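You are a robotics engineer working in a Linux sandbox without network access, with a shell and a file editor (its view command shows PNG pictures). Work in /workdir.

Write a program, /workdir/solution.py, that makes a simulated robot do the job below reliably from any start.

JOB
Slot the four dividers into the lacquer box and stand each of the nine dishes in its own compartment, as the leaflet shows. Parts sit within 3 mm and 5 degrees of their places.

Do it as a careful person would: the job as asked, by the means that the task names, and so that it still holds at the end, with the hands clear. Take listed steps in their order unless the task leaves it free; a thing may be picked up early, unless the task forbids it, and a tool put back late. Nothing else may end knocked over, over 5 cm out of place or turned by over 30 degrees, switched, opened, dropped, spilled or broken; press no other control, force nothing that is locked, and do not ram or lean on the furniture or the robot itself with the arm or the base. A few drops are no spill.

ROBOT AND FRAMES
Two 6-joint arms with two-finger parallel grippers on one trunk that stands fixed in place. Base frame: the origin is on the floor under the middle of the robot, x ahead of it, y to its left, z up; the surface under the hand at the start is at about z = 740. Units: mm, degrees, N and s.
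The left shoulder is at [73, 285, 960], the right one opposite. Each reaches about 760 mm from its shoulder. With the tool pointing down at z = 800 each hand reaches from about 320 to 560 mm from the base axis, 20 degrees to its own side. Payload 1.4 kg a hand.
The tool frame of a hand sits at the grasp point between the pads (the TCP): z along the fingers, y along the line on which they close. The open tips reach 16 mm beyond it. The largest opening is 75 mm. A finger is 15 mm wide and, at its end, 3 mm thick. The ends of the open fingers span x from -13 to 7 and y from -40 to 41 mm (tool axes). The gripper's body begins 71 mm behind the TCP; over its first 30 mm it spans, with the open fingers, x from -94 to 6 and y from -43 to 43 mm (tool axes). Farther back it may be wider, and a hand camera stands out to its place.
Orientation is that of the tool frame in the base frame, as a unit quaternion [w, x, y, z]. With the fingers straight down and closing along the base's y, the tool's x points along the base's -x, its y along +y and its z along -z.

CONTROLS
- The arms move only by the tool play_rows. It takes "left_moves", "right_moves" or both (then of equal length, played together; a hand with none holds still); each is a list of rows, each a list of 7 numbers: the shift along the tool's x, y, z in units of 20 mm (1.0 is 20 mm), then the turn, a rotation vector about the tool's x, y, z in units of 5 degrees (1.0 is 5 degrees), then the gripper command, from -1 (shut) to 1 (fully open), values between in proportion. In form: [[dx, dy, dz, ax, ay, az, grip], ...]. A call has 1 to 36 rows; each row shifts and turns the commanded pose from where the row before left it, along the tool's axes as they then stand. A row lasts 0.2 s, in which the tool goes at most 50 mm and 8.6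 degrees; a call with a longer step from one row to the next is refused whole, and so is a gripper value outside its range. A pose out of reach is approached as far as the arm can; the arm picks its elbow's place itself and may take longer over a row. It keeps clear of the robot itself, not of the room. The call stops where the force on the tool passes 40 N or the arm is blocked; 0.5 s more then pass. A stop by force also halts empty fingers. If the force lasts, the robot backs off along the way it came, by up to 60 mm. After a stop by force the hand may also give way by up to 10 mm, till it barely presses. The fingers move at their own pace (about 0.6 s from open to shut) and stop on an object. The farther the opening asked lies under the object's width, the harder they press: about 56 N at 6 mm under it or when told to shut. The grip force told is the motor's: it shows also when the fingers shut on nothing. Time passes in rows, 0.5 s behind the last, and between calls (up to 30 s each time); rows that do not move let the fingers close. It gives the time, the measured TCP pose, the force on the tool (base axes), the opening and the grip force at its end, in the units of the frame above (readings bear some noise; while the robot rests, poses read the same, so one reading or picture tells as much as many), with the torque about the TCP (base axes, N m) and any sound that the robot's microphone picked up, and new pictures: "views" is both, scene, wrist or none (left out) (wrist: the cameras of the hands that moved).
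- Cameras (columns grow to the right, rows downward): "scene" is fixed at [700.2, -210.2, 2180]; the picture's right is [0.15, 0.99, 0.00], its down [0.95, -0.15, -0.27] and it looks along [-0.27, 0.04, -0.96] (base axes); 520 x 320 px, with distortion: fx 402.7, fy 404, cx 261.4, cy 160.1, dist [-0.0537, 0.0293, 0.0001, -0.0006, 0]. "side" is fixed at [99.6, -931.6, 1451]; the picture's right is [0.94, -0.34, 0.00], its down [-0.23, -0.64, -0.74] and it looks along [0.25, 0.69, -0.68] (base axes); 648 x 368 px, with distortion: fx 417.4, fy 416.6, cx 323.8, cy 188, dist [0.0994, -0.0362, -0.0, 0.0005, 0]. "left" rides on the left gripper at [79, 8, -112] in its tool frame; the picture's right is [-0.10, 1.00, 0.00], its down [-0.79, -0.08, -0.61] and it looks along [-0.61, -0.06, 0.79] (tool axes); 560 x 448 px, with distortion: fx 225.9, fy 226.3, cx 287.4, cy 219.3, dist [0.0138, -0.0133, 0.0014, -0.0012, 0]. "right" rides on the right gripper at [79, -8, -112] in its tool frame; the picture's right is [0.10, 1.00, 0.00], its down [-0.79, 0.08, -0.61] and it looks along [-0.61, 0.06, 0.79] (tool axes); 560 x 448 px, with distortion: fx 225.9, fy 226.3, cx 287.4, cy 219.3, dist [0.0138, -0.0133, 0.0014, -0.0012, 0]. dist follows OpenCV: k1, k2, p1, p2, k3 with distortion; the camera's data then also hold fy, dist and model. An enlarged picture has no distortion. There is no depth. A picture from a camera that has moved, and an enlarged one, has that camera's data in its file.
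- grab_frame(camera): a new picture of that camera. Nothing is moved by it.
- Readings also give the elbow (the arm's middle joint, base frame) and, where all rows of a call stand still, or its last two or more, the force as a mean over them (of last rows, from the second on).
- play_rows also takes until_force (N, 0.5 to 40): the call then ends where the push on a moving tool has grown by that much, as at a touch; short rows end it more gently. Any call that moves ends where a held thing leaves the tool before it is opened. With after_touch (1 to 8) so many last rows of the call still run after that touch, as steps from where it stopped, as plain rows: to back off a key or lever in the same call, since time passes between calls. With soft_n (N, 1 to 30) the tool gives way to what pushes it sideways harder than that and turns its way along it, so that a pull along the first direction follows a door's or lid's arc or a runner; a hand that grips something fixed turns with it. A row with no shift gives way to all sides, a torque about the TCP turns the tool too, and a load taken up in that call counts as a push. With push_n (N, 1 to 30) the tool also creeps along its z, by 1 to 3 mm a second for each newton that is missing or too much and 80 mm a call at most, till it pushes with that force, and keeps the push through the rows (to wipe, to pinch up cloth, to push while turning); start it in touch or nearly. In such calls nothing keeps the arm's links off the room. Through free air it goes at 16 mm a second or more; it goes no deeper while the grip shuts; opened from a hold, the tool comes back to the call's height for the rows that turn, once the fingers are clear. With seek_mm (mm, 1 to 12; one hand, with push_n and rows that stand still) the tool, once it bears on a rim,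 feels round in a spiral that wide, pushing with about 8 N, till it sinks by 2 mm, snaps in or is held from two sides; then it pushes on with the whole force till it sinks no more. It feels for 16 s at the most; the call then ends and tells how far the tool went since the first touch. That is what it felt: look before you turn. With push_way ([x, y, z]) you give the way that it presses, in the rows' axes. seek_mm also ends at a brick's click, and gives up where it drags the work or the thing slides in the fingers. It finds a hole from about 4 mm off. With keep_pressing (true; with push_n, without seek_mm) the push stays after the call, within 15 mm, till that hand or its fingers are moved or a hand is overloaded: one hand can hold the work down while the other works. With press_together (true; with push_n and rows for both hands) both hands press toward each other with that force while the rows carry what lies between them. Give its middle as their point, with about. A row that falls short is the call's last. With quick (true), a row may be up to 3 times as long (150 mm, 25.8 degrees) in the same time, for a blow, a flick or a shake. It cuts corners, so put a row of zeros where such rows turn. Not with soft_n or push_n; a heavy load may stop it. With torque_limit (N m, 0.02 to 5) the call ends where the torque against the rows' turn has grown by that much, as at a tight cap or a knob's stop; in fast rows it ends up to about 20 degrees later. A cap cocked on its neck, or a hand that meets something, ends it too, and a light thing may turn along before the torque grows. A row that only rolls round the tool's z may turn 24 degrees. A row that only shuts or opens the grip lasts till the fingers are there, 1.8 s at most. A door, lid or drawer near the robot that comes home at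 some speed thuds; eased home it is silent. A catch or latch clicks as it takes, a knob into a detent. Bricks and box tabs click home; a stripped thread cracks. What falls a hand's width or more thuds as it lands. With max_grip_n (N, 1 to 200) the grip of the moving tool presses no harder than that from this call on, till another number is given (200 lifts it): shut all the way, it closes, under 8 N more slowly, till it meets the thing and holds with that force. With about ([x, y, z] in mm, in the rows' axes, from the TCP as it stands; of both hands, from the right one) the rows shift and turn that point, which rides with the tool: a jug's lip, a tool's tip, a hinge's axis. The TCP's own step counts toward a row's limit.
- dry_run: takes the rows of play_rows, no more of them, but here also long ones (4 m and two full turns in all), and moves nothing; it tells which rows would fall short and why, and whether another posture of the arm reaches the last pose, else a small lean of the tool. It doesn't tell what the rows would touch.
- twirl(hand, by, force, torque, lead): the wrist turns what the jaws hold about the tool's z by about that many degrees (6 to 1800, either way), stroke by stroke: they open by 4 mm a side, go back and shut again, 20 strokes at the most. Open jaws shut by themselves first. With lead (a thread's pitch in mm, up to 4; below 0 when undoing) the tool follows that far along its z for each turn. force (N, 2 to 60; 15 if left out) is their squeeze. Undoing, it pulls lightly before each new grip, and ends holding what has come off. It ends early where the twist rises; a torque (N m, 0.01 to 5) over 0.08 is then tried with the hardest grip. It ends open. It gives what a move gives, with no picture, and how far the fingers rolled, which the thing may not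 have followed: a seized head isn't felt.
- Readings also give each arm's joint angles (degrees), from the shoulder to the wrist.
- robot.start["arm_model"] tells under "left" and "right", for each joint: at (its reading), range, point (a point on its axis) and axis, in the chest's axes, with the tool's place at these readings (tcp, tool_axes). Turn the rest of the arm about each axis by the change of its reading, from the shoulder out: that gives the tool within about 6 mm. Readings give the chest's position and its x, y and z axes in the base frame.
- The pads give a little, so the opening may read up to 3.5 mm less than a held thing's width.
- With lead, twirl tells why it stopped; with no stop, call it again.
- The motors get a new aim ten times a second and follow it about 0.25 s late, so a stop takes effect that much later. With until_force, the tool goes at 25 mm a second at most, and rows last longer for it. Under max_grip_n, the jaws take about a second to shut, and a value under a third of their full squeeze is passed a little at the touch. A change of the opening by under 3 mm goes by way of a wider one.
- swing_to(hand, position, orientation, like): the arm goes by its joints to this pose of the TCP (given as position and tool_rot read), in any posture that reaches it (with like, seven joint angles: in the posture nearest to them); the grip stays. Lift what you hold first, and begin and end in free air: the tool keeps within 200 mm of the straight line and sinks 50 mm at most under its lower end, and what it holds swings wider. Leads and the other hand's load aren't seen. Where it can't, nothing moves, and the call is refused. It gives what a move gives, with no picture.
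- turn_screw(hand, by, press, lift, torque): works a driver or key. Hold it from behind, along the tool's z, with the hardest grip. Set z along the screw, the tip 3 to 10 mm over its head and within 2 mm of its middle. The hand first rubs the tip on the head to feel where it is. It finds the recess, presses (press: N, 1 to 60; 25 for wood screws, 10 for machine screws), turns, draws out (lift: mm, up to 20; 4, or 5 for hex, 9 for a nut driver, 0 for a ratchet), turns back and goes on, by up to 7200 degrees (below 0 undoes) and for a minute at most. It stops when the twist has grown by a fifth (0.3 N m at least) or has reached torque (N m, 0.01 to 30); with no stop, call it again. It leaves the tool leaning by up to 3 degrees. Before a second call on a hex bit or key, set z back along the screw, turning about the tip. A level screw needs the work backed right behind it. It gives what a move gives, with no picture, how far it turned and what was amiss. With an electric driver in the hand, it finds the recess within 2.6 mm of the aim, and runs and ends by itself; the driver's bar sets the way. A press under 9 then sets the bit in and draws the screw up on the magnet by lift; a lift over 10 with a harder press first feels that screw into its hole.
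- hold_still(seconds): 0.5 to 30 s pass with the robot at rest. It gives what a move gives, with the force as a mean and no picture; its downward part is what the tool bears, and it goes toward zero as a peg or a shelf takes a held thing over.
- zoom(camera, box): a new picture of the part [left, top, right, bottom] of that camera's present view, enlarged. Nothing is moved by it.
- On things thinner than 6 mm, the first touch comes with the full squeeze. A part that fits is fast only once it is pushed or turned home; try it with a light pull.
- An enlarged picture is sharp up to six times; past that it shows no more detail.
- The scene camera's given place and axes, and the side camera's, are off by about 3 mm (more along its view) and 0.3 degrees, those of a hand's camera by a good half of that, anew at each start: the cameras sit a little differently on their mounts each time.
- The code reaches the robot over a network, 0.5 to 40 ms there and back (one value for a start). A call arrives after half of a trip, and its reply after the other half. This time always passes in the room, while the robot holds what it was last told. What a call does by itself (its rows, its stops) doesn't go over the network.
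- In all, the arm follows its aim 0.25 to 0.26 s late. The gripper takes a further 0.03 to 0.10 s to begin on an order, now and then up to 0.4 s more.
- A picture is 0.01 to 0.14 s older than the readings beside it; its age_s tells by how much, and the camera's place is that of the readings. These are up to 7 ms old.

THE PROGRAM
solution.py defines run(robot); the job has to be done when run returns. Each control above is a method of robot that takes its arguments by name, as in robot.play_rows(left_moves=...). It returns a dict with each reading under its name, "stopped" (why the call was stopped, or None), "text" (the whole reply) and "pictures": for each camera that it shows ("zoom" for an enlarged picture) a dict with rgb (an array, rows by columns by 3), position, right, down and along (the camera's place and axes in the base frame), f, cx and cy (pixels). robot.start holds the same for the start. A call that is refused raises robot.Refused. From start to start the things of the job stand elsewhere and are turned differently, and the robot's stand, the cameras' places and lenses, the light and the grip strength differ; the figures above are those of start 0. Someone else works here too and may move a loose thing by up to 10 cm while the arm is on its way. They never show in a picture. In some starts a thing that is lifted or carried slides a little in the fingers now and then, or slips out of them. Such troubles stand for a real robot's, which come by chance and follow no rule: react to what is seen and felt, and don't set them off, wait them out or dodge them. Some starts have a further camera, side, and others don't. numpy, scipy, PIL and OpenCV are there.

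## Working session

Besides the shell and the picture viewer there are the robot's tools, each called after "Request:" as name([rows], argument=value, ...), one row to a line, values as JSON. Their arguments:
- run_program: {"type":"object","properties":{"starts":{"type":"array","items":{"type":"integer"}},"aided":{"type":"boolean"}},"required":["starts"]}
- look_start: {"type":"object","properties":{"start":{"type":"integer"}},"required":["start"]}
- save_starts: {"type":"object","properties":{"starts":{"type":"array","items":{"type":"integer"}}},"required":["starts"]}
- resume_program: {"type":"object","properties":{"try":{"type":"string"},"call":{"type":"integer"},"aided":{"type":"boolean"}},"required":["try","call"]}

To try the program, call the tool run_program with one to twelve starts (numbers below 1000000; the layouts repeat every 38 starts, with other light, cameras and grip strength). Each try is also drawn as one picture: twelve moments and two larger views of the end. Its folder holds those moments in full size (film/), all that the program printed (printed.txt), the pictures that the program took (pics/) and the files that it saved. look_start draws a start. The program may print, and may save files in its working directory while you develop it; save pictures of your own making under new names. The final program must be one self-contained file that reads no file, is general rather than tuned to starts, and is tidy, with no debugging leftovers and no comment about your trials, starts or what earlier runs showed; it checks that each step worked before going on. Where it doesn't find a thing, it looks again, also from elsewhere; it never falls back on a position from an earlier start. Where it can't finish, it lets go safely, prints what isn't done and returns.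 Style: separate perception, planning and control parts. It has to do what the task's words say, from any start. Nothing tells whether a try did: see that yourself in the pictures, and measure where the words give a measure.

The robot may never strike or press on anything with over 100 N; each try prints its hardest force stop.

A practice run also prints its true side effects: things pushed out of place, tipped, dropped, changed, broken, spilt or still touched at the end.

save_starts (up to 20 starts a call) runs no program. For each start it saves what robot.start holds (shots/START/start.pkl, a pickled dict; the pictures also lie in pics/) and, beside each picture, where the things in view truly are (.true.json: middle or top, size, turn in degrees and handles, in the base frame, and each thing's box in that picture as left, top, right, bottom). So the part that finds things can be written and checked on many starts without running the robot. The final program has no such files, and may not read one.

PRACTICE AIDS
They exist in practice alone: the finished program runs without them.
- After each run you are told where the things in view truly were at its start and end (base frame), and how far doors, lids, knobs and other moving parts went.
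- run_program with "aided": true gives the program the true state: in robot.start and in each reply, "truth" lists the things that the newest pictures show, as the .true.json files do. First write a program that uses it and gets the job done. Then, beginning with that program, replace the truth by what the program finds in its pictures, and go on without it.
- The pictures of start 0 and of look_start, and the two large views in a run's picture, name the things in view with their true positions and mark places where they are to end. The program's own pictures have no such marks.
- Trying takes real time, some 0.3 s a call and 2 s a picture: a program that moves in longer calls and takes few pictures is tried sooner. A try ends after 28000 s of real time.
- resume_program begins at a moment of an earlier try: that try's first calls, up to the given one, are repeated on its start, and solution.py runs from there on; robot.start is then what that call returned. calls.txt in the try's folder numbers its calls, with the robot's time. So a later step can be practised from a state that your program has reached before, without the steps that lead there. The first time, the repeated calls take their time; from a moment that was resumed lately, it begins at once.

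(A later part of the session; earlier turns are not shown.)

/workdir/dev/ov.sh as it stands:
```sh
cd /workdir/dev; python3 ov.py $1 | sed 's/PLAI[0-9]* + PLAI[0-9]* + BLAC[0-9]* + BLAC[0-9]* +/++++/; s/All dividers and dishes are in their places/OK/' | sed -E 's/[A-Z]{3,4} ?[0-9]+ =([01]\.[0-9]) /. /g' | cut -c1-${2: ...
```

Request:
run_program(starts=[187,188,189,190,191,192,193,194,195,197,198,199])

```text
start 187: the program ran to its end; ended at 977 s after 524 calls; force stops 0; side effects: none; picture: runs/059_start187/film.png
truly, at the start (base frame, mm): lacquer box middle [300.0, 1.0, 755.0], turned -92.0 degrees; plain divider middle [360.0, 310.0, 755.0], turned -1.0 degrees; black divider middle [361.0, 360.0, 755.0], turned -1.0 degrees; plain divider middle [359.0, 210.0, 755.0], turned -1.0 degrees; black divider middle [359.0, 260.0, 755.0], turned -1.0 degrees; black bean dish middle [456.0, -367.0, 764.0], turned -27.0 degrees; egg roll dish middle [491.0, 104.0, 760.0], turned 135.0 degrees; kelp roll dish middle [674.0, -316.0, 760.0], turned 162.0 degrees; fish cake dish middle [456.0, -456.0, 760.0], turned 175.0 degrees; prawn dish middle [265.0, -193.0, 764.0], turned 58.0 degrees; chestnut dish middle [451.0, -196.0, 764.0], turned -36.0 degrees; lotus root dish middle [367.0, -463.0, 760.0], turned 149.0 degrees; salmon roe dish middle [368.0, -344.0, 764.0], turned -124.0 degrees; carrot dish middle [245.0, -309.0, 764.0], turned -66.0 degrees; divider tray middle [360.0, 285.0, 746.0], turned -91.0 degrees; serving tray middle [365.0, -275.0, 746.0], turned -90.0 degrees
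truly, at the end (base frame, mm): lacquer box middle [303.0, -10.0, 755.0], turned -92.0 degrees; plain divider middle [342.0, -11.0, 758.0], turned -92.0 degrees; black divider middle [301.0, -49.0, 758.0], turned -2.0 degrees; plain divider middle [263.0, -9.0, 758.0], turned -92.0 degrees; black divider middle [305.0, 30.0, 758.0], turned -2.0 degrees; black bean dish middle [386.0, 66.0, 767.0], turned 13.0 degrees; egg roll dish middle [382.0, -11.0, 767.0], turned 83.0 degrees; kelp roll dish middle [380.0, -91.0, 767.0], turned -158.0 degrees; fish cake dish middle [306.0, 69.0, 767.0], turned -134.0 degrees; prawn dish middle [304.0, -10.0, 767.0], turned 48.0 degrees; chestnut dish middle [299.0, -90.0, 767.0], turned -27.0 degrees; lotus root dish middle [227.0, 72.0, 767.0], turned -91.0 degrees; salmon roe dish middle [224.0, -7.0, 767.0], turned -34.0 degrees; carrot dish middle [221.0, -86.0, 767.0], turned -125.0 degrees; divider tray middle [360.0, 285.0, 746.0], turned -91.0 degrees; serving tray middle [365.0, -275.0, 746.0], turned -90.0 degrees

start 188: the program ran to its end; ended at 778 s after 424 calls; force stops 0; side effects: none; picture: runs/059_start188/film.png
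truly, at the start (base frame, mm): lacquer box middle [405.0, -32.0, 755.0], turned 179.0 degrees; plain divider middle [465.0, 260.0, 755.0], turned 0.0 degrees; black divider middle [465.0, 310.0, 755.0], turned 0.0 degrees; plain divider middle [465.0, 160.0, 755.0], turned 0.0 degrees; black divider middle [465.0, 210.0, 755.0], turned 0.0 degrees; black bean dish middle [367.0, -506.0, 760.0], turned 60.0 degrees; egg roll dish middle [596.0, 47.0, 760.0], turned -29.0 degrees; kelp roll dish middle [668.0, -443.0, 760.0], turned -31.0 degrees; fish cake dish middle [751.0, -324.0, 760.0], turned 3.0 degrees; prawn dish middle [492.0, -326.0, 764.0], turned -169.0 degrees; chestnut dish middle [565.0, -325.0, 764.0], turned 95.0 degrees; lotus root dish middle [280.0, -413.0, 762.0], turned 122.0 degrees; salmon roe dish middle [489.0, -247.0, 764.0], turned 90.0 degrees; carrot dish middle [379.0, -356.0, 764.0], turned 116.0 degrees; serving tray middle [465.0, -325.0, 746.0], turned -90.0 degrees; divider tray middle [465.0, 235.0, 746.0], turned -90.0 degrees
truly, at the end (base frame, mm): lacquer box middle [405.0, -32.0, 755.0], turned 179.0 degrees; plain divider middle [444.0, -33.0, 758.0], turned -91.0 degrees; black divider middle [404.0, -71.0, 758.0], turned -1.0 degrees; plain divider middle [365.0, -31.0, 758.0], turned -91.0 degrees; black divider middle [405.0, 7.0, 758.0], turned -1.0 degrees; black bean dish middle [487.0, 47.0, 767.0], turned 131.0 degrees; egg roll dish middle [484.0, -33.0, 767.0], turned -50.0 degrees; kelp roll dish middle [484.0, -112.0, 767.0], turned 19.0 degrees; fish cake dish middle [406.0, 46.0, 767.0], turned 35.0 degrees; prawn dish middle [405.0, -32.0, 767.0], turned -131.0 degrees; chestnut dish middle [404.0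, -111.0, 767.0], turned 134.0 degrees; lotus root dish middle [327.0, 48.0, 767.0], turned -138.0 degrees; salmon roe dish middle [326.0, -31.0, 767.0], turned 131.0 degrees; carrot dish middle [324.0, -109.0, 767.0], turned 174.0 degrees; divider tray middle [465.0, 236.0, 746.0], turned -90.0 degrees

start 189: the program ran to its end; ended at 803 s after 432 calls; force stops 0; side effects: none; picture: runs/059_start189/film.png
truly, at the start (base frame, mm): lacquer box middle [412.0, -1.0, 755.0], turned -89.0 degrees; plain divider middle [462.0, 313.0, 755.0], turned -3.0 degrees; black divider middle [464.0, 363.0, 755.0], turned -3.0 degrees; plain divider middle [457.0, 214.0, 755.0], turned -3.0 degrees; black divider middle [459.0, 264.0, 755.0], turned -3.0 degrees; black bean dish middle [343.0, -356.0, 764.0], turned -75.0 degrees; egg roll dish middle [555.0, -246.0, 764.0], turned -42.0 degrees; kelp roll dish middle [365.0, -275.0, 764.0], turned -16.0 degrees; fish cake dish middle [596.0, -354.0, 764.0], turned 49.0 degrees; prawn dish middle [365.0, -193.0, 764.0], turned 58.0 degrees; chestnut dish middle [457.0, -200.0, 764.0], turned -129.0 degrees; lotus root dish middle [480.0, -466.0, 760.0], turned 149.0 degrees; salmon roe dish middle [697.0, -255.0, 760.0], turned 63.0 degrees; carrot dish middle [380.0, -466.0, 760.0], turned 93.0 degrees; serving tray middle [465.0, -275.0, 746.0], turned -90.0 degrees; divider tray middle [460.0, 289.0, 746.0], turned -93.0 degrees
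truly, at the end (base frame, mm): lacquer box middle [411.0, -1.0, 755.0], turned -89.0 degrees; plain divider middle [372.0, -2.0, 758.0], turned -89.0 degrees; black divider middle [411.0, 38.0, 758.0], turned 1.0 degrees; plain divider middle [451.0, -1.0, 758.0], turned -89.0 degrees; black divider middle [412.0, -41.0, 758.0], turned 1.0 degrees; black bean dish middle [489.0, 80.0, 767.0], turned -56.0 degrees; egg roll dish middle [491.0, 2.0, 767.0], turned -5.0 degrees; kelp roll dish middle [494.0, -79.0, 767.0], turned 34.0 degrees; fish cake dish middle [409.0, 76.0, 767.0], turned 110.0 degrees; prawn dish middle [412.0, -2.0, 767.0], turned 89.0 degrees; chestnut dish middle [413.0, -82.0, 767.0], turned -88.0 degrees; lotus root dish middle [331.0, 75.0, 767.0], turned -140.0 degrees; salmon roe dish middle [333.0, -3.0, 767.0], turned 92.0 degrees; carrot dish middle [335.0, -82.0, 767.0], turned 173.0 degrees; divider tray middle [460.0, 289.0, 746.0], turned -93.0 degrees

start 190: the program ran to its end; ended at 782 s after 451 calls; force stops 0; side effects: none; picture: runs/059_start190/film.png
truly, at the start (base frame, mm): lacquer box middle [368.0, -85.0, 755.0], turned -87.0 degrees; plain divider middle [404.0, 218.0, 755.0], turned 3.0 degrees; black divider middle [402.0, 268.0, 755.0], turned 3.0 degrees; plain divider middle [410.0, 118.0, 755.0], turned 3.0 degrees; black divider middle [407.0, 168.0, 755.0], turned 3.0 degrees; black bean dish middle [461.0, -459.0, 764.0], turned 179.0 degrees; egg roll dish middle [547.0, -387.0, 764.0], turned 151.0 degrees; kelp roll dish middle [230.0, -384.0, 762.0], turned 112.0 degrees; fish cake dish middle [550.0, -140.0, 760.0], turned -166.0 degrees; prawn dish middle [315.0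, -293.0, 764.0], turned 58.0 degrees; chestnut dish middle [320.0, -578.0, 760.0], turned -109.0 degrees; lotus root dish middle [334.0, -401.0, 764.0], turned 23.0 degrees; salmon roe dish middle [536.0, -471.0, 764.0], turned 57.0 degrees; carrot dish middle [429.0, -387.0, 764.0], turned -113.0 degrees; serving tray middle [415.0, -375.0, 746.0], turned -90.0 degrees; divider tray middle [406.0, 193.0, 746.0], turned -87.0 degrees
truly, at the end (base frame, mm): lacquer box middle [368.0, -85.0, 755.0], turned -87.0 degrees; plain divider middle [408.0, -83.0, 758.0], turned -87.0 degrees; black divider middle [370.0, -125.0, 758.0], turned 3.0 degrees; plain divider middle [329.0, -87.0, 758.0], turned -87.0 degrees; black divider middle [366.0, -46.0, 758.0], turned 3.0 degrees; black bean dish middle [443.0, -3.0, 767.0], turned -68.0 degrees; egg roll dish middle [448.0, -82.0, 767.0], turned -149.0 degrees; kelp roll dish middle [451.0, -161.0, 767.0], turned 24.0 degrees; fish cake dish middle [365.0, -6.0, 767.0], turned -127.0 degrees; prawn dish middle [368.0, -85.0, 767.0], turned 118.0 degrees; chestnut dish middle [372.0, -164.0, 767.0], turned -9.0 degrees; lotus root dish middle [286.0, -11.0, 767.0], turned 103.0 degrees; salmon roe dish middle [289.0, -88.0, 767.0], turned 127.0 degrees; carrot dish middle [293.0, -168.0, 767.0], turned -42.0 degrees; divider tray middle [406.0, 193.0, 746.0], turned -87.0 degrees

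start 191: the program ran to its end; ended at 993 s after 559 calls; force stops 0; side effects: none; picture: runs/059_start191/film.png
truly, at the start (base frame, mm): lacquer box middle [370.0, -55.0, 755.0], turned -91.0 degrees; plain divider middle [397.0, 266.0, 755.0], turned 0.0 degrees; black divider middle [398.0, 316.0, 755.0], turned 0.0 degrees; plain divider middle [397.0, 166.0, 755.0], turned 0.0 degrees; black divider middle [397.0, 216.0, 755.0], turned 0.0 degrees; black bean dish middle [415.0, -407.0, 764.0], turned -90.0 degrees; egg roll dish middle [230.0, -235.0, 762.0], turned 172.0 degrees; kelp roll dish middle [457.0, -228.0, 764.0], turned 99.0 degrees; fish cake dish middle [563.0, -546.0, 760.0], turned 111.0 degrees; prawn dish middle [556.0, -117.0, 760.0], turned -99.0 degrees; chestnut dish middle [545.0, -296.0, 764.0], turned -169.0 degrees; lotus root dish middle [323.0, -346.0, 764.0], turned 138.0 degrees; salmon roe dish middle [712.0, -446.0, 760.0], turned 60.0 degrees; carrot dish middle [436.0, -330.0, 764.0], turned -45.0 degrees; serving tray middle [415.0, -325.0, 746.0], turned -90.0 degrees; divider tray middle [397.0, 241.0, 746.0], turned -90.0 degrees
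truly, at the end (base frame, mm): lacquer box middle [370.0, -55.0, 755.0], turned -91.0 degrees; plain divider middle [409.0, -56.0, 758.0], turned -91.0 degrees; black divider middle [370.0, -16.0, 758.0], turned -1.0 degrees; plain divider middle [330.0, -55.0, 758.0], turned -91.0 degrees; black divider middle [369.0, -95.0, 758.0], turned -1.0 degrees; black bean dish middle [449.0, 23.0, 767.0], turned -41.0 degrees; egg roll dish middle [450.0, -57.0, 767.0], turned 143.0 degrees; kelp roll dish middle [448.0, -135.0, 767.0], turned -161.0 degrees; fish cake dish middle [373.0, 24.0, 767.0], turned -178.0 degrees; prawn dish middle [369.0, -55.0, 767.0], turned -69.0 degrees; chestnut dish middle [369.0, -134.0, 767.0], turned -130.0 degrees; lotus root dish middle [292.0, 25.0, 767.0], turned -122.0 degrees; salmon roe dish middle [291.0, -54.0, 767.0], turned 103.0 degrees; carrot dish middle [290.0, -133.0, 767.0], turned 5.0 degrees; divider tray middle [397.0, 241.0, 746.0], turned -90.0 degrees

start 192: the program ran to its end; ended at 734 s after 397 calls; force stops 0; side effects: none; picture: runs/059_start192/film.png
truly, at the start (base frame, mm): lacquer box middle [490.0, 6.0, 755.0], turned -5.0 degrees; plain divider middle [465.0, 310.0, 755.0], turned 0.0 degrees; black divider middle [465.0, 360.0, 755.0], turned 0.0 degrees; plain divider middle [465.0, 210.0, 755.0], turned 0.0 degrees; black divider middle [465.0, 260.0, 755.0], turned 0.0 degrees; black bean dish middle [465.0, -357.0, 764.0], turned -90.0 degrees; egg roll dish middle [459.0, -482.0, 760.0], turned 154.0 degrees; kelp roll dish middle [626.0, -489.0, 760.0], turned 87.0 degrees; fish cake dish middle [564.0, -281.0, 764.0], turned 65.0 degrees; prawn dish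 middle [344.0, -209.0, 764.0], turned 100.0 degrees; chestnut dish middle [730.0, -267.0, 760.0], turned -130.0 degrees; lotus root dish middle [686.0, -372.0, 760.0], turned 40.0 degrees; salmon roe dish middle [455.0, -178.0, 764.0], turned -27.0 degrees; carrot dish middle [539.0, -178.0, 764.0], turned 86.0 degrees; divider tray middle [465.0, 285.0, 746.0], turned -90.0 degrees; serving tray middle [465.0, -275.0, 746.0], turned -90.0 degrees
truly, at the end (base frame, mm): lacquer box middle [490.0, 6.0, 755.0], turned -5.0 degrees; plain divider middle [530.0, 2.0, 758.0], turned -95.0 degrees; black divider middle [494.0, 46.0, 758.0], turned -5.0 degrees; plain divider middle [451.0, 10.0, 758.0], turned -95.0 degrees; black divider middle [487.0, -33.0, 758.0], turned -5.0 degrees; black bean dish middle [578.0, 79.0, 767.0], turned -40.0 degrees; egg roll dish middle [569.0, -2.0, 767.0], turned -137.0 degrees; kelp roll dish middle [563.0, -79.0, 767.0], turned 146.0 degrees; fish cake dish middle [499.0, 85.0, 767.0], turned 105.0 degrees; prawn dish middle [491.0, 7.0, 767.0], turned 161.0 degrees; chestnut dish middle [483.0, -73.0, 767.0], turned -89.0 degrees; lotus root dish middle [419.0, 93.0, 767.0], turned 88.0 degrees; salmon roe dish middle [412.0, 12.0, 767.0], turned 13.0 degrees; carrot dish middle [404.0, -66.0, 767.0], turned 127.0 degrees; divider tray middle [465.0, 285.0, 746.0], turned -90.0 degrees

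start 193: the program ran to its end; ended at 779 s after 418 calls; force stops 0; side effects: none; picture: runs/059_start193/film.png
truly, at the start (base frame, mm): lacquer box middle [415.0, 1.0, 755.0], turned -87.0 degrees; plain divider middle [465.0, 310.0, 755.0], turned 0.0 degrees; black divider middle [465.0, 360.0, 755.0], turned 0.0 degrees; plain divider middle [465.0, 210.0, 755.0], turned 0.0 degrees; black divider middle [465.0, 260.0, 755.0], turned 0.0 degrees; black bean dish middle [563.0, -436.0, 760.0], turned 100.0 degrees; egg roll dish middle [732.0, -266.0, 760.0], turned -129.0 degrees; kelp roll dish middle [348.0, -274.0, 764.0], turned -16.0 degrees; fish cake dish middle [553.0, -290.0, 764.0], turned -40.0 degrees; prawn dish middle [348.0, -192.0, 764.0], turned 58.0 degrees; chestnut dish middle [476.0, -448.0, 760.0], turned 53.0 degrees; lotus root dish middle [463.0, -248.0, 764.0], turned -166.0 degrees; salmon roe dish middle [595.0, -40.0, 760.0], turned 117.0 degrees; carrot dish middle [363.0, -480.0, 760.0], turned 106.0 degrees; serving tray middle [448.0, -274.0, 746.0], turned -90.0 degrees; divider tray middle [465.0, 285.0, 746.0], turned -90.0 degrees
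truly, at the end (base frame, mm): lacquer box middle [415.0, 1.0, 755.0], turned -87.0 degrees; plain divider middle [454.0, 4.0, 758.0], turned -87.0 degrees; black divider middle [417.0, -38.0, 758.0], turned 3.0 degrees; plain divider middle [375.0, -1.0, 758.0], turned -87.0 degrees; black divider middle [412.0, 40.0, 758.0], turned 3.0 degrees; black bean dish middle [490.0, 85.0, 767.0], turned 160.0 degrees; egg roll dish middle [494.0, 6.0, 767.0], turned -99.0 degrees; kelp roll dish middle [499.0, -73.0, 767.0], turned 33.0 degrees; fish cake dish middle [412.0, 80.0, 767.0], turned 11.0 degrees; prawn dish middle [415.0, 1.0, 767.0], turned 88.0 degrees; chestnut dish middle [420.0, -78.0, 767.0], turned 124.0 degrees; lotus root dish middle [331.0, 75.0, 767.0], turned -125.0 degrees; salmon roe dish middle [336.0, -2.0, 767.0], turned 137.0 degrees; carrot dish middle [341.0, -82.0, 767.0], turned -174.0 degrees; divider tray middle [465.0, 285.0, 746.0], turned -90.0 degrees

start 194: the program ran to its end; ended at 688 s after 372 calls; force stops 0; side effects: none; picture: runs/059_start194/film.png
truly, at the start (base frame, mm): lacquer box middle [315.0, -43.0, 755.0], turned -95.0 degrees; plain divider middle [365.0, 260.0, 755.0], turned 0.0 degrees; black divider middle [365.0, 310.0, 755.0], turned 0.0 degrees; plain divider middle [365.0, 160.0, 755.0], turned 0.0 degrees; black divider middle [365.0, 210.0, 755.0], turned 0.0 degrees; black bean dish middle [365.0, -407.0, 764.0], turned -90.0 degrees; egg roll dish middle [483.0, -358.0, 764.0], turned 23.0 degrees; kelp roll dish middle [229.0, -547.0, 760.0], turned 80.0 degrees; fish cake dish middle [354.0, -339.0, 764.0], turned 6.0 degrees; prawn dish middle [265.0,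 -243.0, 764.0], turned 58.0 degrees; chestnut dish middle [544.0, -541.0, 760.0], turned 93.0 degrees; lotus root dish middle [265.0, -407.0, 764.0], turned 132.0 degrees; salmon roe dish middle [399.0, -239.0, 764.0], turned 35.0 degrees; carrot dish middle [432.0, -545.0, 760.0], turned -23.0 degrees; serving tray middle [365.0, -325.0, 746.0], turned -90.0 degrees; divider tray middle [365.0, 235.0, 746.0], turned -90.0 degrees
truly, at the end (base frame, mm): lacquer box middle [315.0, -43.0, 755.0], turned -95.0 degrees; plain divider middle [355.0, -46.0, 758.0], turned -95.0 degrees; black divider middle [312.0, -82.0, 758.0], turned -6.0 degrees; plain divider middle [277.0, -39.0, 758.0], turned -95.0 degrees; black divider middle [319.0, -3.0, 758.0], turned -5.0 degrees; black bean dish middle [403.0, 28.0, 767.0], turned 0.0 degrees; egg roll dish middle [395.0, -50.0, 767.0], turned 83.0 degrees; kelp roll dish middle [387.0, -129.0, 767.0], turned -160.0 degrees; fish cake dish middle [324.0, 36.0, 767.0], turned 66.0 degrees; prawn dish middle [316.0, -42.0, 767.0], turned 48.0 degrees; chestnut dish middle [308.0, -123.0, 767.0], turned 162.0 degrees; lotus root dish middle [245.0, 43.0, 767.0], turned -107.0 degrees; salmon roe dish middle [237.0, -36.0, 767.0], turned 175.0 degrees; carrot dish middle [230.0, -115.0, 767.0], turned -3.0 degrees; divider tray middle [365.0, 235.0, 746.0], turned -90.0 degrees; serving tray middle [365.0, -325.0, 746.0], turned -90.0 degrees

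start 195: the program ran to its end; ended at 801 s after 420 calls; force stops 0; side effects: none; picture: runs/059_start195/film.png
truly, at the start (base frame, mm): lacquer box middle [388.0, -90.0, 755.0], turned -88.0 degrees; plain divider middle [405.0, 219.0, 755.0], turned 3.0 degrees; black divider middle [402.0, 269.0, 755.0], turned 3.0 degrees; plain divider middle [411.0, 119.0, 755.0], turned 3.0 degrees; black divider middle [408.0, 169.0, 755.0], turned 3.0 degrees; black bean dish middle [414.0, -574.0, 760.0], turned 74.0 degrees; egg roll dish middle [494.0, -367.0, 764.0], turned -148.0 degrees; kelp roll dish middle [315.0, -375.0, 764.0], turned -16.0 degrees; fish cake dish middle [515.0, -457.0, 764.0], turned 21.0 degrees; prawn dish middle [379.0, -290.0, 764.0], turned 0.0 degrees; chestnut dish middle [578.0, -567.0, 760.0], turned 74.0 degrees; lotus root dish middle [315.0, -457.0, 764.0], turned 132.0 degrees; salmon roe dish middle [405.0, -450.0, 764.0], turned 146.0 degrees; carrot dish middle [660.0, -463.0, 760.0], turned 20.0 degrees; divider tray middle [406.0, 194.0, 746.0], turned -87.0 degrees; serving tray middle [415.0, -375.0, 746.0], turned -90.0 degrees
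truly, at the end (base frame, mm): lacquer box middle [459.0, -101.0, 755.0], turned -90.0 degrees; plain divider middle [419.0, -102.0, 758.0], turned -90.0 degrees; black divider middle [459.0, -62.0, 758.0], turned 0.0 degrees; plain divider middle [498.0, -101.0, 758.0], turned 90.0 degrees; black divider middle [459.0, -141.0, 758.0], turned 0.0 degrees; black bean dish middle [540.0, -23.0, 767.0], turned 154.0 degrees; egg roll dish middle [539.0, -103.0, 767.0], turned -97.0 degrees; kelp roll dish middle [538.0, -181.0, 767.0], turned 35.0 degrees; fish cake dish middle [460.0, -22.0, 767.0], turned 90.0 degrees; prawn dish middle [460.0, -102.0, 767.0], turned 49.0 degrees; chestnut dish middle [459.0, -181.0, 767.0], turned 144.0 degrees; lotus root dish middle [380.0, -24.0, 767.0], turned -156.0 degrees; salmon roe dish middle [380.0, -102.0, 767.0], turned -144.0 degrees; carrot dish middle [380.0, -179.0, 767.0], turned 80.0 degrees; divider tray middle [406.0, 195.0, 746.0], turned -87.0 degrees

start 197: the program ran to its end; ended at 5424 s after 2158 calls; force stops 0; side effects: none; picture: runs/059_start197/film.png
truly, at the start (base frame, mm): lacquer box middle [416.0, 3.0, 755.0], turned -88.0 degrees; plain divider middle [454.0, 321.0, 755.0], turned 0.0 degrees; black divider middle [454.0, 371.0, 755.0], turned 0.0 degrees; plain divider middle [455.0, 221.0, 755.0], turned 0.0 degrees; black divider middle [454.0, 271.0, 755.0], turned 0.0 degrees; black bean dish middle [452.0, -322.0, 764.0], turned 3.0 degrees; egg roll dish middle [787.0, -362.0, 760.0], turned -42.0 degrees; kelp roll dish middle [391.0, -210.0, 764.0], turned 16.0 degrees; fish cake dish middle [551.0, -350.0, 764.0], turned 88.0 degrees; prawn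 dish middle [593.0, -108.0, 760.0], turned -22.0 degrees; chestnut dish middle [565.0, -275.0, 764.0], turned 95.0 degrees; lotus root dish middle [374.0, -306.0, 764.0], turned -126.0 degrees; salmon roe dish middle [460.0, -473.0, 760.0], turned 70.0 degrees; carrot dish middle [329.0, -463.0, 760.0], turned 112.0 degrees; divider tray middle [454.0, 296.0, 746.0], turned -90.0 degrees; serving tray middle [465.0, -275.0, 746.0], turned -90.0 degrees
truly, at the end (base frame, mm): lacquer box middle [416.0, 3.0, 755.0], turned -88.0 degrees; plain divider middle [455.0, 4.0, 758.0], turned -88.0 degrees; black divider middle [415.0, 42.0, 758.0], turned 2.0 degrees; plain divider middle [376.0, 1.0, 758.0], turned -88.0 degrees; black divider middle [418.0, -37.0, 758.0], turned 2.0 degrees; black bean dish middle [493.0, 85.0, 767.0], turned 57.0 degrees; egg roll dish middle [853.0, -289.0, 765.0], turned -156.0 degrees; kelp roll dish middle [498.0, -73.0, 767.0], turned 48.0 degrees; fish cake dish middle [415.0, 82.0, 767.0], turned 147.0 degrees; prawn dish middle [416.0, 2.0, 767.0], turned 7.0 degrees; chestnut dish middle [418.0, -76.0, 767.0], turned 143.0 degrees; lotus root dish middle [336.0, 79.0, 767.0], turned -76.0 degrees; salmon roe dish middle [338.0, 0.0, 767.0], turned 150.0 degrees; carrot dish middle [340.0, -81.0, 767.0], turned -168.0 degrees; divider tray middle [455.0, 296.0, 746.0], turned -90.0 degrees

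start 198: the program ran to its end; ended at 749 s after 402 calls; force stops 0; side effects: none; picture: runs/059_start198/film.png
truly, at the start (base frame, mm): lacquer box middle [424.0, -6.0, 755.0], turned -90.0 degrees; plain divider middle [453.0, 314.0, 755.0], turned -4.0 degrees; black divider middle [456.0, 364.0, 755.0], turned -4.0 degrees; plain divider middle [446.0, 214.0, 755.0], turned -4.0 degrees; black divider middle [449.0, 264.0, 755.0], turned -4.0 degrees; black bean dish middle [419.0, -364.0, 764.0], turned -180.0 degrees; egg roll dish middle [501.0, -181.0, 764.0], turned -84.0 degrees; kelp roll dish middle [365.0, -275.0, 764.0], turned -16.0 degrees; fish cake dish middle [654.0, -435.0, 760.0], turned 8.0 degrees; prawn dish middle [365.0, -193.0, 764.0], turned 58.0 degrees; chestnut dish middle [553.0, -323.0, 764.0], turned 95.0 degrees; lotus root dish middle [456.0, -487.0, 760.0], turned -90.0 degrees; salmon roe dish middle [476.0, -258.0, 764.0], turned -34.0 degrees; carrot dish middle [280.0, -355.0, 762.0], turned -150.0 degrees; serving tray middle [465.0, -275.0, 746.0], turned -90.0 degrees; divider tray middle [451.0, 289.0, 746.0], turned -94.0 degrees
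truly, at the end (base frame, mm): lacquer box middle [424.0, -5.0, 755.0], turned -90.0 degrees; plain divider middle [463.0, -6.0, 758.0], turned -90.0 degrees; black divider middle [424.0, 34.0, 758.0], turned 0.0 degrees; plain divider middle [385.0, -5.0, 758.0], turned -90.0 degrees; black divider middle [424.0, -45.0, 758.0], turned -1.0 degrees; black bean dish middle [504.0, 74.0, 767.0], turned -137.0 degrees; egg roll dish middle [504.0, -6.0, 767.0], turned -65.0 degrees; kelp roll dish middle [503.0, -86.0, 767.0], turned 25.0 degrees; fish cake dish middle [424.0, 73.0, 767.0], turned 67.0 degrees; prawn dish middle [425.0, -6.0, 767.0], turned 89.0 degrees; chestnut dish middle [423.0, -85.0, 767.0], turned -126.0 degrees; lotus root dish middle [346.0, 74.0, 767.0], turned -21.0 degrees; salmon roe dish middle [346.0, -5.0, 767.0], turned 7.0 degrees; carrot dish middle [344.0, -85.0, 767.0], turned -60.0 degrees; divider tray middle [451.0, 290.0, 746.0], turned -94.0 degrees

start 199: the program ran to its end; ended at 732 s after 396 calls; force stops 0; side effects: none; picture: runs/059_start199/film.png
truly, at the start (base frame, mm): lacquer box middle [420.0, -95.0, 755.0], turned -90.0 degrees; plain divider middle [468.0, 215.0, 755.0], turned -3.0 degrees; black divider middle [471.0, 264.0, 755.0], turned -3.0 degrees; plain divider middle [463.0, 115.0, 755.0], turned -3.0 degrees; black divider middle [466.0, 165.0, 755.0], turned -3.0 degrees; black bean dish middle [384.0, -456.0, 764.0], turned -151.0 degrees; egg roll dish middle [554.0, -432.0, 764.0], turned -46.0 degrees; kelp roll dish middle [755.0, -364.0, 760.0], turned 178.0 degrees; fish cake dish middle [432.0, -586.0, 760.0], turned 39.0 degrees; prawn dish middle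 [339.0, -366.0, 764.0], turned -129.0 degrees; chestnut dish middle [445.0, -378.0, 764.0], turned 74.0 degrees; lotus root dish middle [572.0, -551.0, 760.0], turned 117.0 degrees; salmon roe dish middle [340.0, -286.0, 764.0], turned -106.0 degrees; carrot dish middle [602.0, -203.0, 760.0], turned 9.0 degrees; serving tray middle [465.0, -375.0, 746.0], turned -90.0 degrees; divider tray middle [467.0, 190.0, 746.0], turned -93.0 degrees
truly, at the end (base frame, mm): lacquer box middle [420.0, -95.0, 755.0], turned -90.0 degrees; plain divider middle [459.0, -95.0, 758.0], turned -90.0 degrees; black divider middle [420.0, -134.0, 758.0], turned 0.0 degrees; plain divider middle [380.0, -95.0, 758.0], turned -90.0 degrees; black divider middle [420.0, -55.0, 758.0], turned 0.0 degrees; black bean dish middle [500.0, -16.0, 767.0], turned -80.0 degrees; egg roll dish middle [498.0, -96.0, 767.0], turned 13.0 degrees; kelp roll dish middle [500.0, -173.0, 767.0], turned -142.0 degrees; fish cake dish middle [421.0, -16.0, 767.0], turned 129.0 degrees; prawn dish middle [420.0, -95.0, 767.0], turned -49.0 degrees; chestnut dish middle [419.0, -174.0, 767.0], turned 52.0 degrees; lotus root dish middle [341.0, -16.0, 767.0], turned -164.0 degrees; salmon roe dish middle [340.0, -95.0, 767.0], turned -57.0 degrees; carrot dish middle [342.0, -175.0, 767.0], turned 40.0 degrees
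```

```bash
cd /workdir; bash dev/ov.sh 059 420; for d in runs/059*; do echo $d $(stat -c %y $d/film.png | cut -c12-19); done
```

```text
059_start187 <c26 nosee box> <c30 nosee box> <c56 box has moved> PLAI128 + PLAI165 + BLAC200 + BLAC232 - + BLAC278 + . . . . . . LOTU429 =2.5 . . . OK.
059_start188 ++++ BLAC194 =2.7 . . . FISH274 =472.3 . . . . . . OK.
059_start189 PLAI63 + PLAI93 - + BLAC134 - + BLAC178 + BLAC211 =2.9 . . . . . . . SALM367 =2.1 . . OK.
059_start190 ++++ BLAC198 <c202 nosee black bean dish> BLAC227 =4.0 BLAC245 =2.2 . . . . . . . . . OK.
059_start191 PLAI64 + PLAI97 - + BLAC155 + BLAC188 + . EGG241 <c266 fingers missed egg roll dish> EGG293 =3.0 EGG311 =3.7 EGG330 =2.5 . . . . . LOTU449 <c451 nosee lotus root dish> . SALM493 =336.2 . . OK.
059_start192 ++++ . . . . . CHES289 =2.1 . . . . OK.
059_start193 ++++ BLAC197 =2.3 . . . FISH294 =2.0 . . . . . OK.
059_start194 ++++ . . . . . . . . . OK.
059_start195 <c29 nosee box> <c31 nosee box> <c33 nosee box> PLAI94 + PLAI130 + BLAC165 - + BLAC211 + . . . . . . . . . OK.
059_start197 ++++ EGG192 <c218 fingers do not get far enough round egg roll dish> <c284 right arm was stopped: row 2 (row 2: arm would meet robot's body> <c308 right arm was stopped: row 3 (row 3: arm would meet robot's body> <c335 right arm was stopped: row 5 (row 5: arm would meet robot's body> <c349 there is no place within reach for black divider> <c377 right arm was stopped: row 3 (row 3: arm would meet robot's 
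059_start198 ++++ BLAC192 =3.4 . . . . . . . . . OK.
059_start199 ++++ . . KELP235 =258.4 . . . . . . . OK.
runs/059_start187 00:00:00
runs/059_start188 00:00:00
runs/059_start189 00:00:00
runs/059_start190 00:00:00
runs/059_start191 00:00:00
runs/059_start192 00:00:00
runs/059_start193 00:00:00
runs/059_start194 00:00:00
runs/059_start195 00:00:00
runs/059_start197 00:00:00
runs/059_start198 00:00:00
runs/059_start199 00:00:00
```

```bash
cd /workdir; awk '/FETCH_DISH|RAKE_DISH/{on=1} on' runs/059_start197/printed.txt | head -70 | cut -c1-150 | tr -s ' '; grep CAL runs/059_start197/printed.txt; grep -B3 -m1 FETCH_DISH runs/059_start197/printed.txt
```

```text
FETCH_DISH egg roll c192
 #60 c197 dish 0.87/160 [-0.21 -4.85 -4.86 -0.59 2.08 0. ]
 step [-0.42 2.62 0.79 -4.12 0.02 0.09] miss [-2.96 -0.06 -2.69 -0.14 -0.3 -0.22] F [-3. -1. 0.]
 step [-0.05 4.32 -3.78 -0.09 0.37 0.09] miss [0.13 0.04 4.29 0.01 0.13 0.1 ] F [ 1. -0. -1.]
 step [-0.01 0.11 0.1 -0.2 -0. 0. ] miss [-0.1 -0.11 2.86 0.01 0.14 0.09] F [-4. 1. -1.]
 step [ 0.07 0.15 -0.34 0.08 -0.08 -0.01] miss [ 0.68 0.43 3.34 -0.03 0.04 0.08] F [ 8. -1. -0.]
 step [-0.05 -0.09 0.31 -0.19 -0.02 0.02] miss [ 0.12 -0.17 2.66 -0.05 0.07 0.02] F [-2. 1. 2.]
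 step [-0. -0.23 0.3 0.11 -0.07 -0.01] miss [-0.7 -0.32 2.77 -0.06 0.25 -0.04] F [-7. 1. 1.]
 #61 c204 dish 0.94/121 [ 0.68 -0.33 -2.48 -0.25 0.51 0. ]
 step [-0.03 0.55 -0.79 -0.6 0. -0.1 ] miss [ 1.72 -0.66 6.65 -0.06 -0.58 -0.12] F [2. 1. 2.]
 step [-0.05 -0.16 0.28 -0.09 0.18 -0.01] miss [ 1.27 -0.67 6.77 0.03 -0.56 -0.01] F [-6. 1. 1.]
 step [ 0.11 0.19 -0.42 0.18 -0.01 0.12] miss [ 2.03 0.5 7. -0.08 -0.61 0.14] F [1. 1. 2.]
 step [ 0.08 -0.14 0.34 -0.17 -0.4 -0.13] miss [ 1.58 0.46 6.68 -0.15 -0.56 -0.19] F [-2. 0. 2.]
 #62 c209 dish 0.93/122 [ 0.33 1.42 -0.24 -0.1 0.3 -0. ]
 step [ 0.06 0.08 -0.32 0.18 0.03 -0.08] miss [ 1.91 -0.12 7.81 -0.07 -0.62 -0.14] F [ 7. -0. 1.]
 step [-0.05 -0.14 0.38 -0. -0.01 0.01] miss [ 0.71 -0.68 6.53 -0.06 -0.38 -0.19] F [-7. 0. 1.]
 step [ 0. 0.14 -0.27 -0.09 -0.02 -0.01] miss [ 1.63 -0.78 7.21 -0.08 -0.6 -0.21] F [ 3. -0. 3.]
 step [ 0.06 -0.08 -0.07 0.12 -0.02 -0. ] miss [ 1.87 -0.14 8.2 -0.09 -0.62 -0.17] F [ 5. -1. -1.]
 #63 c214 dish 0.93/122 [ 0.66 0.74 0.4 0.1 0.13 -0.01]
 step [ 0. 0.15 -0.03 -0.32 0. -0. ] miss [ 1.7 -0.89 7.31 -0.1 -0.81 -0.17] F [ 4. -1. 2.]
 step [ 0.02 0.17 -0.53 0.59 0.01 0.02] miss [ 1.78 -0.6 7.19 -0.09 -0.58 -0.13] F [ 4. -1. -1.]
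 step [-0.01 0.05 0.42 -0.6 0.1 -0.01] miss [ 1.51 -0.35 5.45 -0.05 -0.72 -0.05] F [-8. 0. 0.]
 step [-0.07 0.09 0.12 -0.38 0.02 0. ] miss [ 1.68 -1.2 4.77 -0.06 -0.89 -0.11] F [-4. 1. -0.]
TROUBLE c218 the fingers do not get far enough round the egg roll dish [ 787. -367. 780.] 63.0
Setback: the fingers do not get far enough round the egg roll dish
SURVEY #64 c232 box [421.3 3.06] 1.9 bars 0 + 4 dishes 9 placed 0 leaflet True
SEARCH_DISH egg roll c232
EXAMINE egg roll c242
 STRAY #66 egg roll [ 791.99 -362.64 768. ] None None None
 STRAY #67 egg roll [ 791.99 -362.64 768. ] None None None
EXAMINE egg roll c248
 #68 c248 dish 0.82/150 [-0.32 -0.4 -0. -0. -0. 0. ]
 #68 c248 dish 0.99/109 [-1.35 2.41 -0. -0. 0. -0. ]
 #68 c248 dish 0.74/163 [-0.55 1.74 -0. -0. 0. 0. ]
 STRAY #69 egg roll [ 781.05 -366.26 768. ] (array([ 780.96, -366.92, 762.09]), 0, array([ 0., -0., 1.])) None None
 PLAN None
 PLAN spin 0 right lean 59 cost 32.3 firm 0 yaw -19 at [-3.31 0. 34.69] via [ 680. -372. 742.]
 PLAN rake spin 0 right lean 35 cost 12.7 firm 1 yaw 0 at [-78. 0. 17.] via [ 743.81 -282.26 742.09] (array([ 706.16, -436.81, 760.29, 672.84, -
RAKE_DISH egg roll c250
 #70 c252 box 0.87/543 [-1.73 1.72 -2.07 0.08 -0.05 0.56]
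 step [ 0.28 4.27 1.8 -5.8 -0.09 -0.62] miss [-1.07 -0.21 -0.13 -0.07 0.12 0.09] F [0. 0. 0.]
 step [ 0.13 3.63 0.1 -3.09 -0.3 -0.2 ] miss [-0.69 0.75 0.11 -0.64 0.22 -0.06] F [ 1. 2. -1.]
 #71 c255 box 0.74/367 [ 1.51 1.2 -1.82 -0.33 0. -0.07]
 #71 c255 box 0.74/370 [ 1.12 0.99 -1.21 -0.19 -0.07 0.03]
 #71 c255 box 0.73/364 [ 4.3 1.33 -0.34 -0.16 0.22 -0.03]
 grip 0 -> 4.2
 step [ 0.02 -2.13 -0.01 1.59 0.02 0.1 ] miss [ 0.06 0.57 -0.01 0.43 -0.26 0.1 ] F [-0. -1. -0.]
 #72 c258 box 0.81/436 [ 0.17 -0.03 0.55 0.19 -0.04 0. ]
 #72 c258 box 0.82/435 [ 0.2 -0.09 0.48 0.15 -0.04 -0.01]
 #72 c258 box 0.81/434 [2.95 0.18 2.04 0.45 0.17 0.12]
 step [ 0. -5.82 -2.3 8.02 0.49 0.22] miss [ 1.73 -1.17 0.44 0.1 0.29 -0.24] F [0. 1. 0.]
 #73 c263 dish 0.92/167 [ 9.57 -6.41 -9.48 1.13 1.43 0.03]
 step [-0.25 3.81 5.82 -8.9 0.01 0.31] miss [-1.04 1.45 4.06 -0.15 0.09 0.07] F [-5. 1. -1.]
 step [-0.86 1.61 -2.9 1.8 -0.07 -0.39] miss [ 0.96 1.17 -0.53 -0.02 0.34 0.16] F [0. 0. 1.]
 step [ 0.07 -4.54 -5.69 10.44 -0.12 0.01] miss [ 1.79 1.79 0.39 -0.08 0.58 0.15] F [ 4. -1. -0.]
DELIVER_BAR black c268
 #75 c273 bar 0.97/36 [-0.51 0.07 0.02 0.2 0.17 -0.28]
 #75 c273 bar 1.00/35 [-1.14 0.03 0.69 0.19 -0.1 -0.24]
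 #75 c273 bar 1.00/35 [-1.1 0.03 0.26 0.16 -6.34 -0.25]
 #75 c273 bar 1.00/35 [-1.33 0.03 1.2 0.24 5.23 -0.22]
 #75 c273 bar 0.94/36 [ 0.32 0.18 2. 0.03 -3.1 -0.29]
 #75 c273 bar 0.97/35 [-0.13 0.26 0.79 0.06 -8.13 -0.15]
 #74 c272 box 0.89/546 [-1.12 2.28 -2.45 0.06 -0.08 0.44]
 step [ 1.05 2.55 3.56 -7.81 -2.82 -0.59] miss [-1.92 -1.3 -0.67 -0.09 0.15 -0.12] F [-1. -2. -2.]
 step [ 0.15 0.03 0.01 -0.39 0.02 0.2 ] miss [-2.06 0.35 -0.65 0.11 -0.01 0.18] F [1. 1. 0.]
 step [-0.01 -0.02 -0.03 0.08 -0. -0. ] miss [-2.04 0.28 -0.45 0.09 -0. 0.17] F [ 1. 1. -1.]
 step [-0.11 -0. 0.03 -0.08 0. 0.11] miss [-1.33 -0.23 -0.56 0.06 -0.02 0.15] F [-0. 0. 0.]
 #76 c278 box 0.89/512 [-0.19 -0.63 -0.1 0.04 0.01 0.26]
 step [-0.01 0.4 0. -0. -0.02 -0.31] miss [-1.92 -0.52 -0.4 -0.23 0.15 0.13] F [ 2. 3. -1.]
 step [-0.11 0.01 0.07 -0.63 0.01 -0. ] miss [-0.16 1.02 -0.38 0.25 -0.12 0. ] F [ 1. -0. 0.]
CAL right 8 [-0.29  0.18  0.77  3.52 -0.33 -4.49 20.56 -3.1  -2.79  0.12  0.71 -0.31 -0.1   0.15  0.05]
CAL left 8 [ 0.03  0.47 -0.05  0.09  0.77  3.95  4.97  1.44  0.94 -0.85 -0.39 -0.55 -0.   -0.01 -0.05]
   #59 c192 bar 0.85/169 [-1.26 -7.02 -8.76  2.38 -0.32 -0.26]
 PLAN None
 PLAN spin 0 right lean 62 cost 33.1 firm 0 yaw 0 at [-3.66  0.   36.4 ] via [ 680. -372.  742.]
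FETCH_DISH egg roll c192
```

```bash
cd /workdir; awk '/DELIVER_BAR black c268/{on=1} on' runs/059_start197/printed.txt | grep -v '^   \|^Setback\|^SURVEY\|EXAMINE\|PLAN None\|None None None' | head -120 | cut -c1-175 | tr -s ' '
```

```text
DELIVER_BAR black c268
TROUBLE c284 the right arm was stopped: row 2 (row 2: the arm would meet the robot's body; short by 8.0 mm and 1. [336. 43. 793.] 4.2
DELIVER_BAR black c298
TROUBLE c308 the right arm was stopped: row 3 (row 3: the arm would meet the robot's body; short by 6.0 mm and 1. [335. 42. 792.] 4.2
DELIVER_BAR black c322
TROUBLE c335 the right arm was stopped: row 5 (row 5: the arm would meet the robot's body; short by 3.0 mm and 1. [336. 43. 793.] 4.2
DELIVER_BAR black c349
PUT_ASIDE
TROUBLE c349 there is no place within reach for the black divider [ 29. -609. 978.] 4.2
DELIVER_BAR black c361
TROUBLE c377 the right arm was stopped: row 3 (row 3: the arm would meet the robot's body; short by 5.0 mm and 1. [336. 43. 792.] 4.2
DELIVER_BAR black c391
TROUBLE c404 the right arm was stopped: row 3 (row 3: the arm would meet the robot's body; short by 5.0 mm and 1. [336. 43. 791.] 4.2
DELIVER_BAR black c418
TROUBLE c430 the right arm was stopped: row 2 (row 2: the arm would meet the robot's body; short by 6.0 mm and 1. [336. 42. 791.] 4.2
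DELIVER_BAR black c444
PUT_ASIDE
TROUBLE c444 there is no place within reach for the black divider [ 29. -609. 977.] 4.2
DELIVER_BAR black c456
TROUBLE c470 the right arm was stopped: row 2 (row 2: the arm would meet the robot's body; short by 6.0 mm and 1. [335. 43. 792.] 4.2
DELIVER_BAR black c484
TROUBLE c498 the right arm was stopped: row 2 (row 2: the arm would meet the robot's body; short by 4.0 mm and 1. [338. 42. 792.] 4.2
DELIVER_BAR black c512
TROUBLE c540 the right arm was stopped: row 5 (row 5: the arm would meet the robot's body; short by 3.0 mm and 1. [333. 42. 807.] 4.2
DELIVER_BAR black c554
PUT_ASIDE
TROUBLE c565 the black divider does not go into its slot [363. 197. 826.] 14.1
INSPECT_BAR black c579
FETCH_BAR black c586
 PLAN spin 0 left lean 5 cost 1.3 firm 1 yaw 0 at [-69. 0. 17.] via None
DELIVER_BAR black c601
 INSERTED True
INSPECT_BAR black c620
SEARCH_DISH egg roll c622
TROUBLE c865 the egg roll dish is nowhere to be seen [607. 242. 857.] 75.0
 PLAN spin 0 right lean 30 cost 9.3 firm 1 yaw 0 at [ 0. 0. 26.] via None
FETCH_DISH black bean c878
DELIVER_DISH black bean c886
 STOOD black bean [0.64 0.54 0.07] 0.2 
 PLAN spin 0 right lean 50 cost 16.5 firm 1 yaw 9 at [ 0. 0. 26.] via None
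 PLAN spin 0 right lean 50 cost 16.5 firm 1 yaw 9 at [ 0. 0. 26.] via None
FETCH_DISH egg roll c898
TROUBLE c906 the right arm was stopped: stopped in row 11 (right hand): the held thing left the tool; the command [ 756. -284. 823.] 21.1
SEARCH_DISH egg roll c920
 STRAY #232 egg roll [ 768. -328. 772.7] (array([ 756.38, -331.97, 767.6 ]), 90, array([ 0.32, -0.95, -0. ])) None None
 PLAN spin 76 right lean 64 cost 68.5 firm 0 yaw -10 at [-3.88 0. 39.2 ] via None
 PLAN spin 76 right lean 62 cost 36.7 firm 0 yaw -10 at [-6.66 0. 36.4 ] via [ 680. -304. 742.]
FETCH_DISH egg roll c932
 PLAN spin 75 right lean 64 cost 70.3 firm 0 yaw -11 at [-3.88 0. 39.2 ] via None
 PLAN spin 75 right lean 64 cost 38.8 firm 0 yaw -11 at [-3.88 0. 39.2 ] via [ 680. -304. 742.]
FETCH_DISH egg roll c934
TROUBLE c945 the fingers missed the egg roll dish [ 767. -354. 775.] 63.2
SEARCH_DISH egg roll c959
 STRAY #237 egg roll [ 856. -292. 772.7] (array([ 866.17, -295.43, 757.04]), 87, array([ 0.41, -0.91, 0.05])) None None
 PLAN rake None None
 PLAN spin 0 right lean 15 cost 6.6 firm 1 yaw 19 at [ 0. 0. 26.] via None
FETCH_DISH kelp roll c972
DELIVER_DISH kelp roll c979
 STOOD kelp roll [0.68 0.65 0.05] 0.1 
 PLAN rake None None
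 PLAN spin 0 right lean 20 cost 7.6 firm 1 yaw -9 at [ 0. 0. 26.] via None
FETCH_DISH fish cake c989
DELIVER_DISH fish cake c998
 STOOD fish cake [1.54 0.35 0.05] 0.2 
 PLAN rake None None
 PLAN spin 0 right lean 25 cost 8.0 firm 1 yaw 19 at [ 0. 0. 26.] via None
FETCH_DISH prawn c1009
DELIVER_DISH prawn c1018
 STOOD prawn [ 0.39 -0.7 0.08] 0.1 
 PLAN rake None None
 PLAN spin 0 right lean 15 cost 6.7 firm 1 yaw 0 at [ 0. 0. 26.] via None
FETCH_DISH chestnut c1030
DELIVER_DISH chestnut c1037
 STOOD chestnut [-0.6 -0.11 0.05] 0.2 
 PLAN rake None None
 PLAN spin 0 right lean 10 cost 6.7 firm 1 yaw 0 at [ 0. 0. 26.] via None
FETCH_DISH lotus root c1048
DELIVER_DISH lotus root c1055
 STOOD lotus root [ 1.38 -0.18 0.05] 0.3 
 PLAN rake None None
 PLAN spin 0 right lean 10 cost 6.9 firm 1 yaw -29 at [ 0. 0. 26.] via None
FETCH_DISH salmon roe c1067
DELIVER_DISH salmon roe c1074
 STOOD salmon roe [ 1.15 -0.25 0.06] 0.2 
 PLAN rake None None
 PLAN spin 0 right lean 10 cost 6.7 firm 1 yaw -29 at [ 0. 0. 26.] via None
FETCH_DISH carrot c1084
DELIVER_DISH carrot c1092
 STOOD carrot [ 0.57 -1.82 0.05] 0.2 
 PLAN rake None None
TROUBLE c1105 no dish is to be seen within reach [341. -82. 834.] 61.4
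SEARCH_DISH egg roll c1119
 STRAY #284 egg roll [ 856. -292. 772.7] (array([ 840.68, -296.16, 767.51]), 90, array([ 0.42, -0.91, 0. ])) None None
 PLAN rake None None
TROUBLE c1132 no dish is to be seen within reach [ 697. -294. 855.] 75.0
SEARCH_DISH egg roll c1145
 STRAY #287 egg roll [ 856. -292. 772.7] (array([ 868.34, -296.18, 757.01]), 87, array([ 0.4 , -0.92, 0.06])) None None
 PLAN rake None None
TROUBLE c1158 no dish is to be seen within reach [ 696. -292. 856.] 75.0
SEARCH_DISH egg roll c1171
 STRAY #290 egg roll [ 856. -292. 772.7] (array([ 835.65, -295.65, 767.48]), 90, array([ 0.42, -0.91, 0. ])) None None
 PLAN rake None None
TROUBLE c1183 no dish is to be seen within reach [ 635. -295. 857.] 75.0
SEARCH_DISH egg roll c1196
 STRAY #293 egg roll [ 856. -292. 772.7] (array([ 868.86, -296.83, 756.45]), 87, array([ 0.4 , -0.91, 0.05])) None None
 PLAN rake None None
TROUBLE c1208 no dish is to be seen within reach [ 633. -294. 854.] 75.0
SEARCH_DISH egg roll c1221
TROUBLE c1334 the egg roll dish is nowhere to be seen [608. 247. 857.] 75.0
TROUBLE c1347 no dish is to be seen within reach [171. 453. 977.] 75.0
SEARCH_DISH egg roll c1359
TROUBLE c1477 the egg roll dish is nowhere to be seen [608. 259. 860.] 75.0
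TROUBLE c1490 no dish is to be seen within reach [172. 452. 977.] 75.0
SEARCH_DISH egg roll c1502
 STRAY #399 egg roll [ 824. -312. 772.7] (array([ 856.06, -294.5 , 758.84]), 169, array([ 0.19, -0.03, -0.98])) None None
 PLAN rake None None
TROUBLE c1553 no dish is to be seen within reach [ 604. -309. 854.] 75.0
SEARCH_DISH egg roll c1566
TROUBLE c1675 the egg roll dish is nowhere to be seen [609. 399. 858.] 75.0
TROUBLE c1688 no dish is to be seen within reach [170. 451. 974.] 75.0
```

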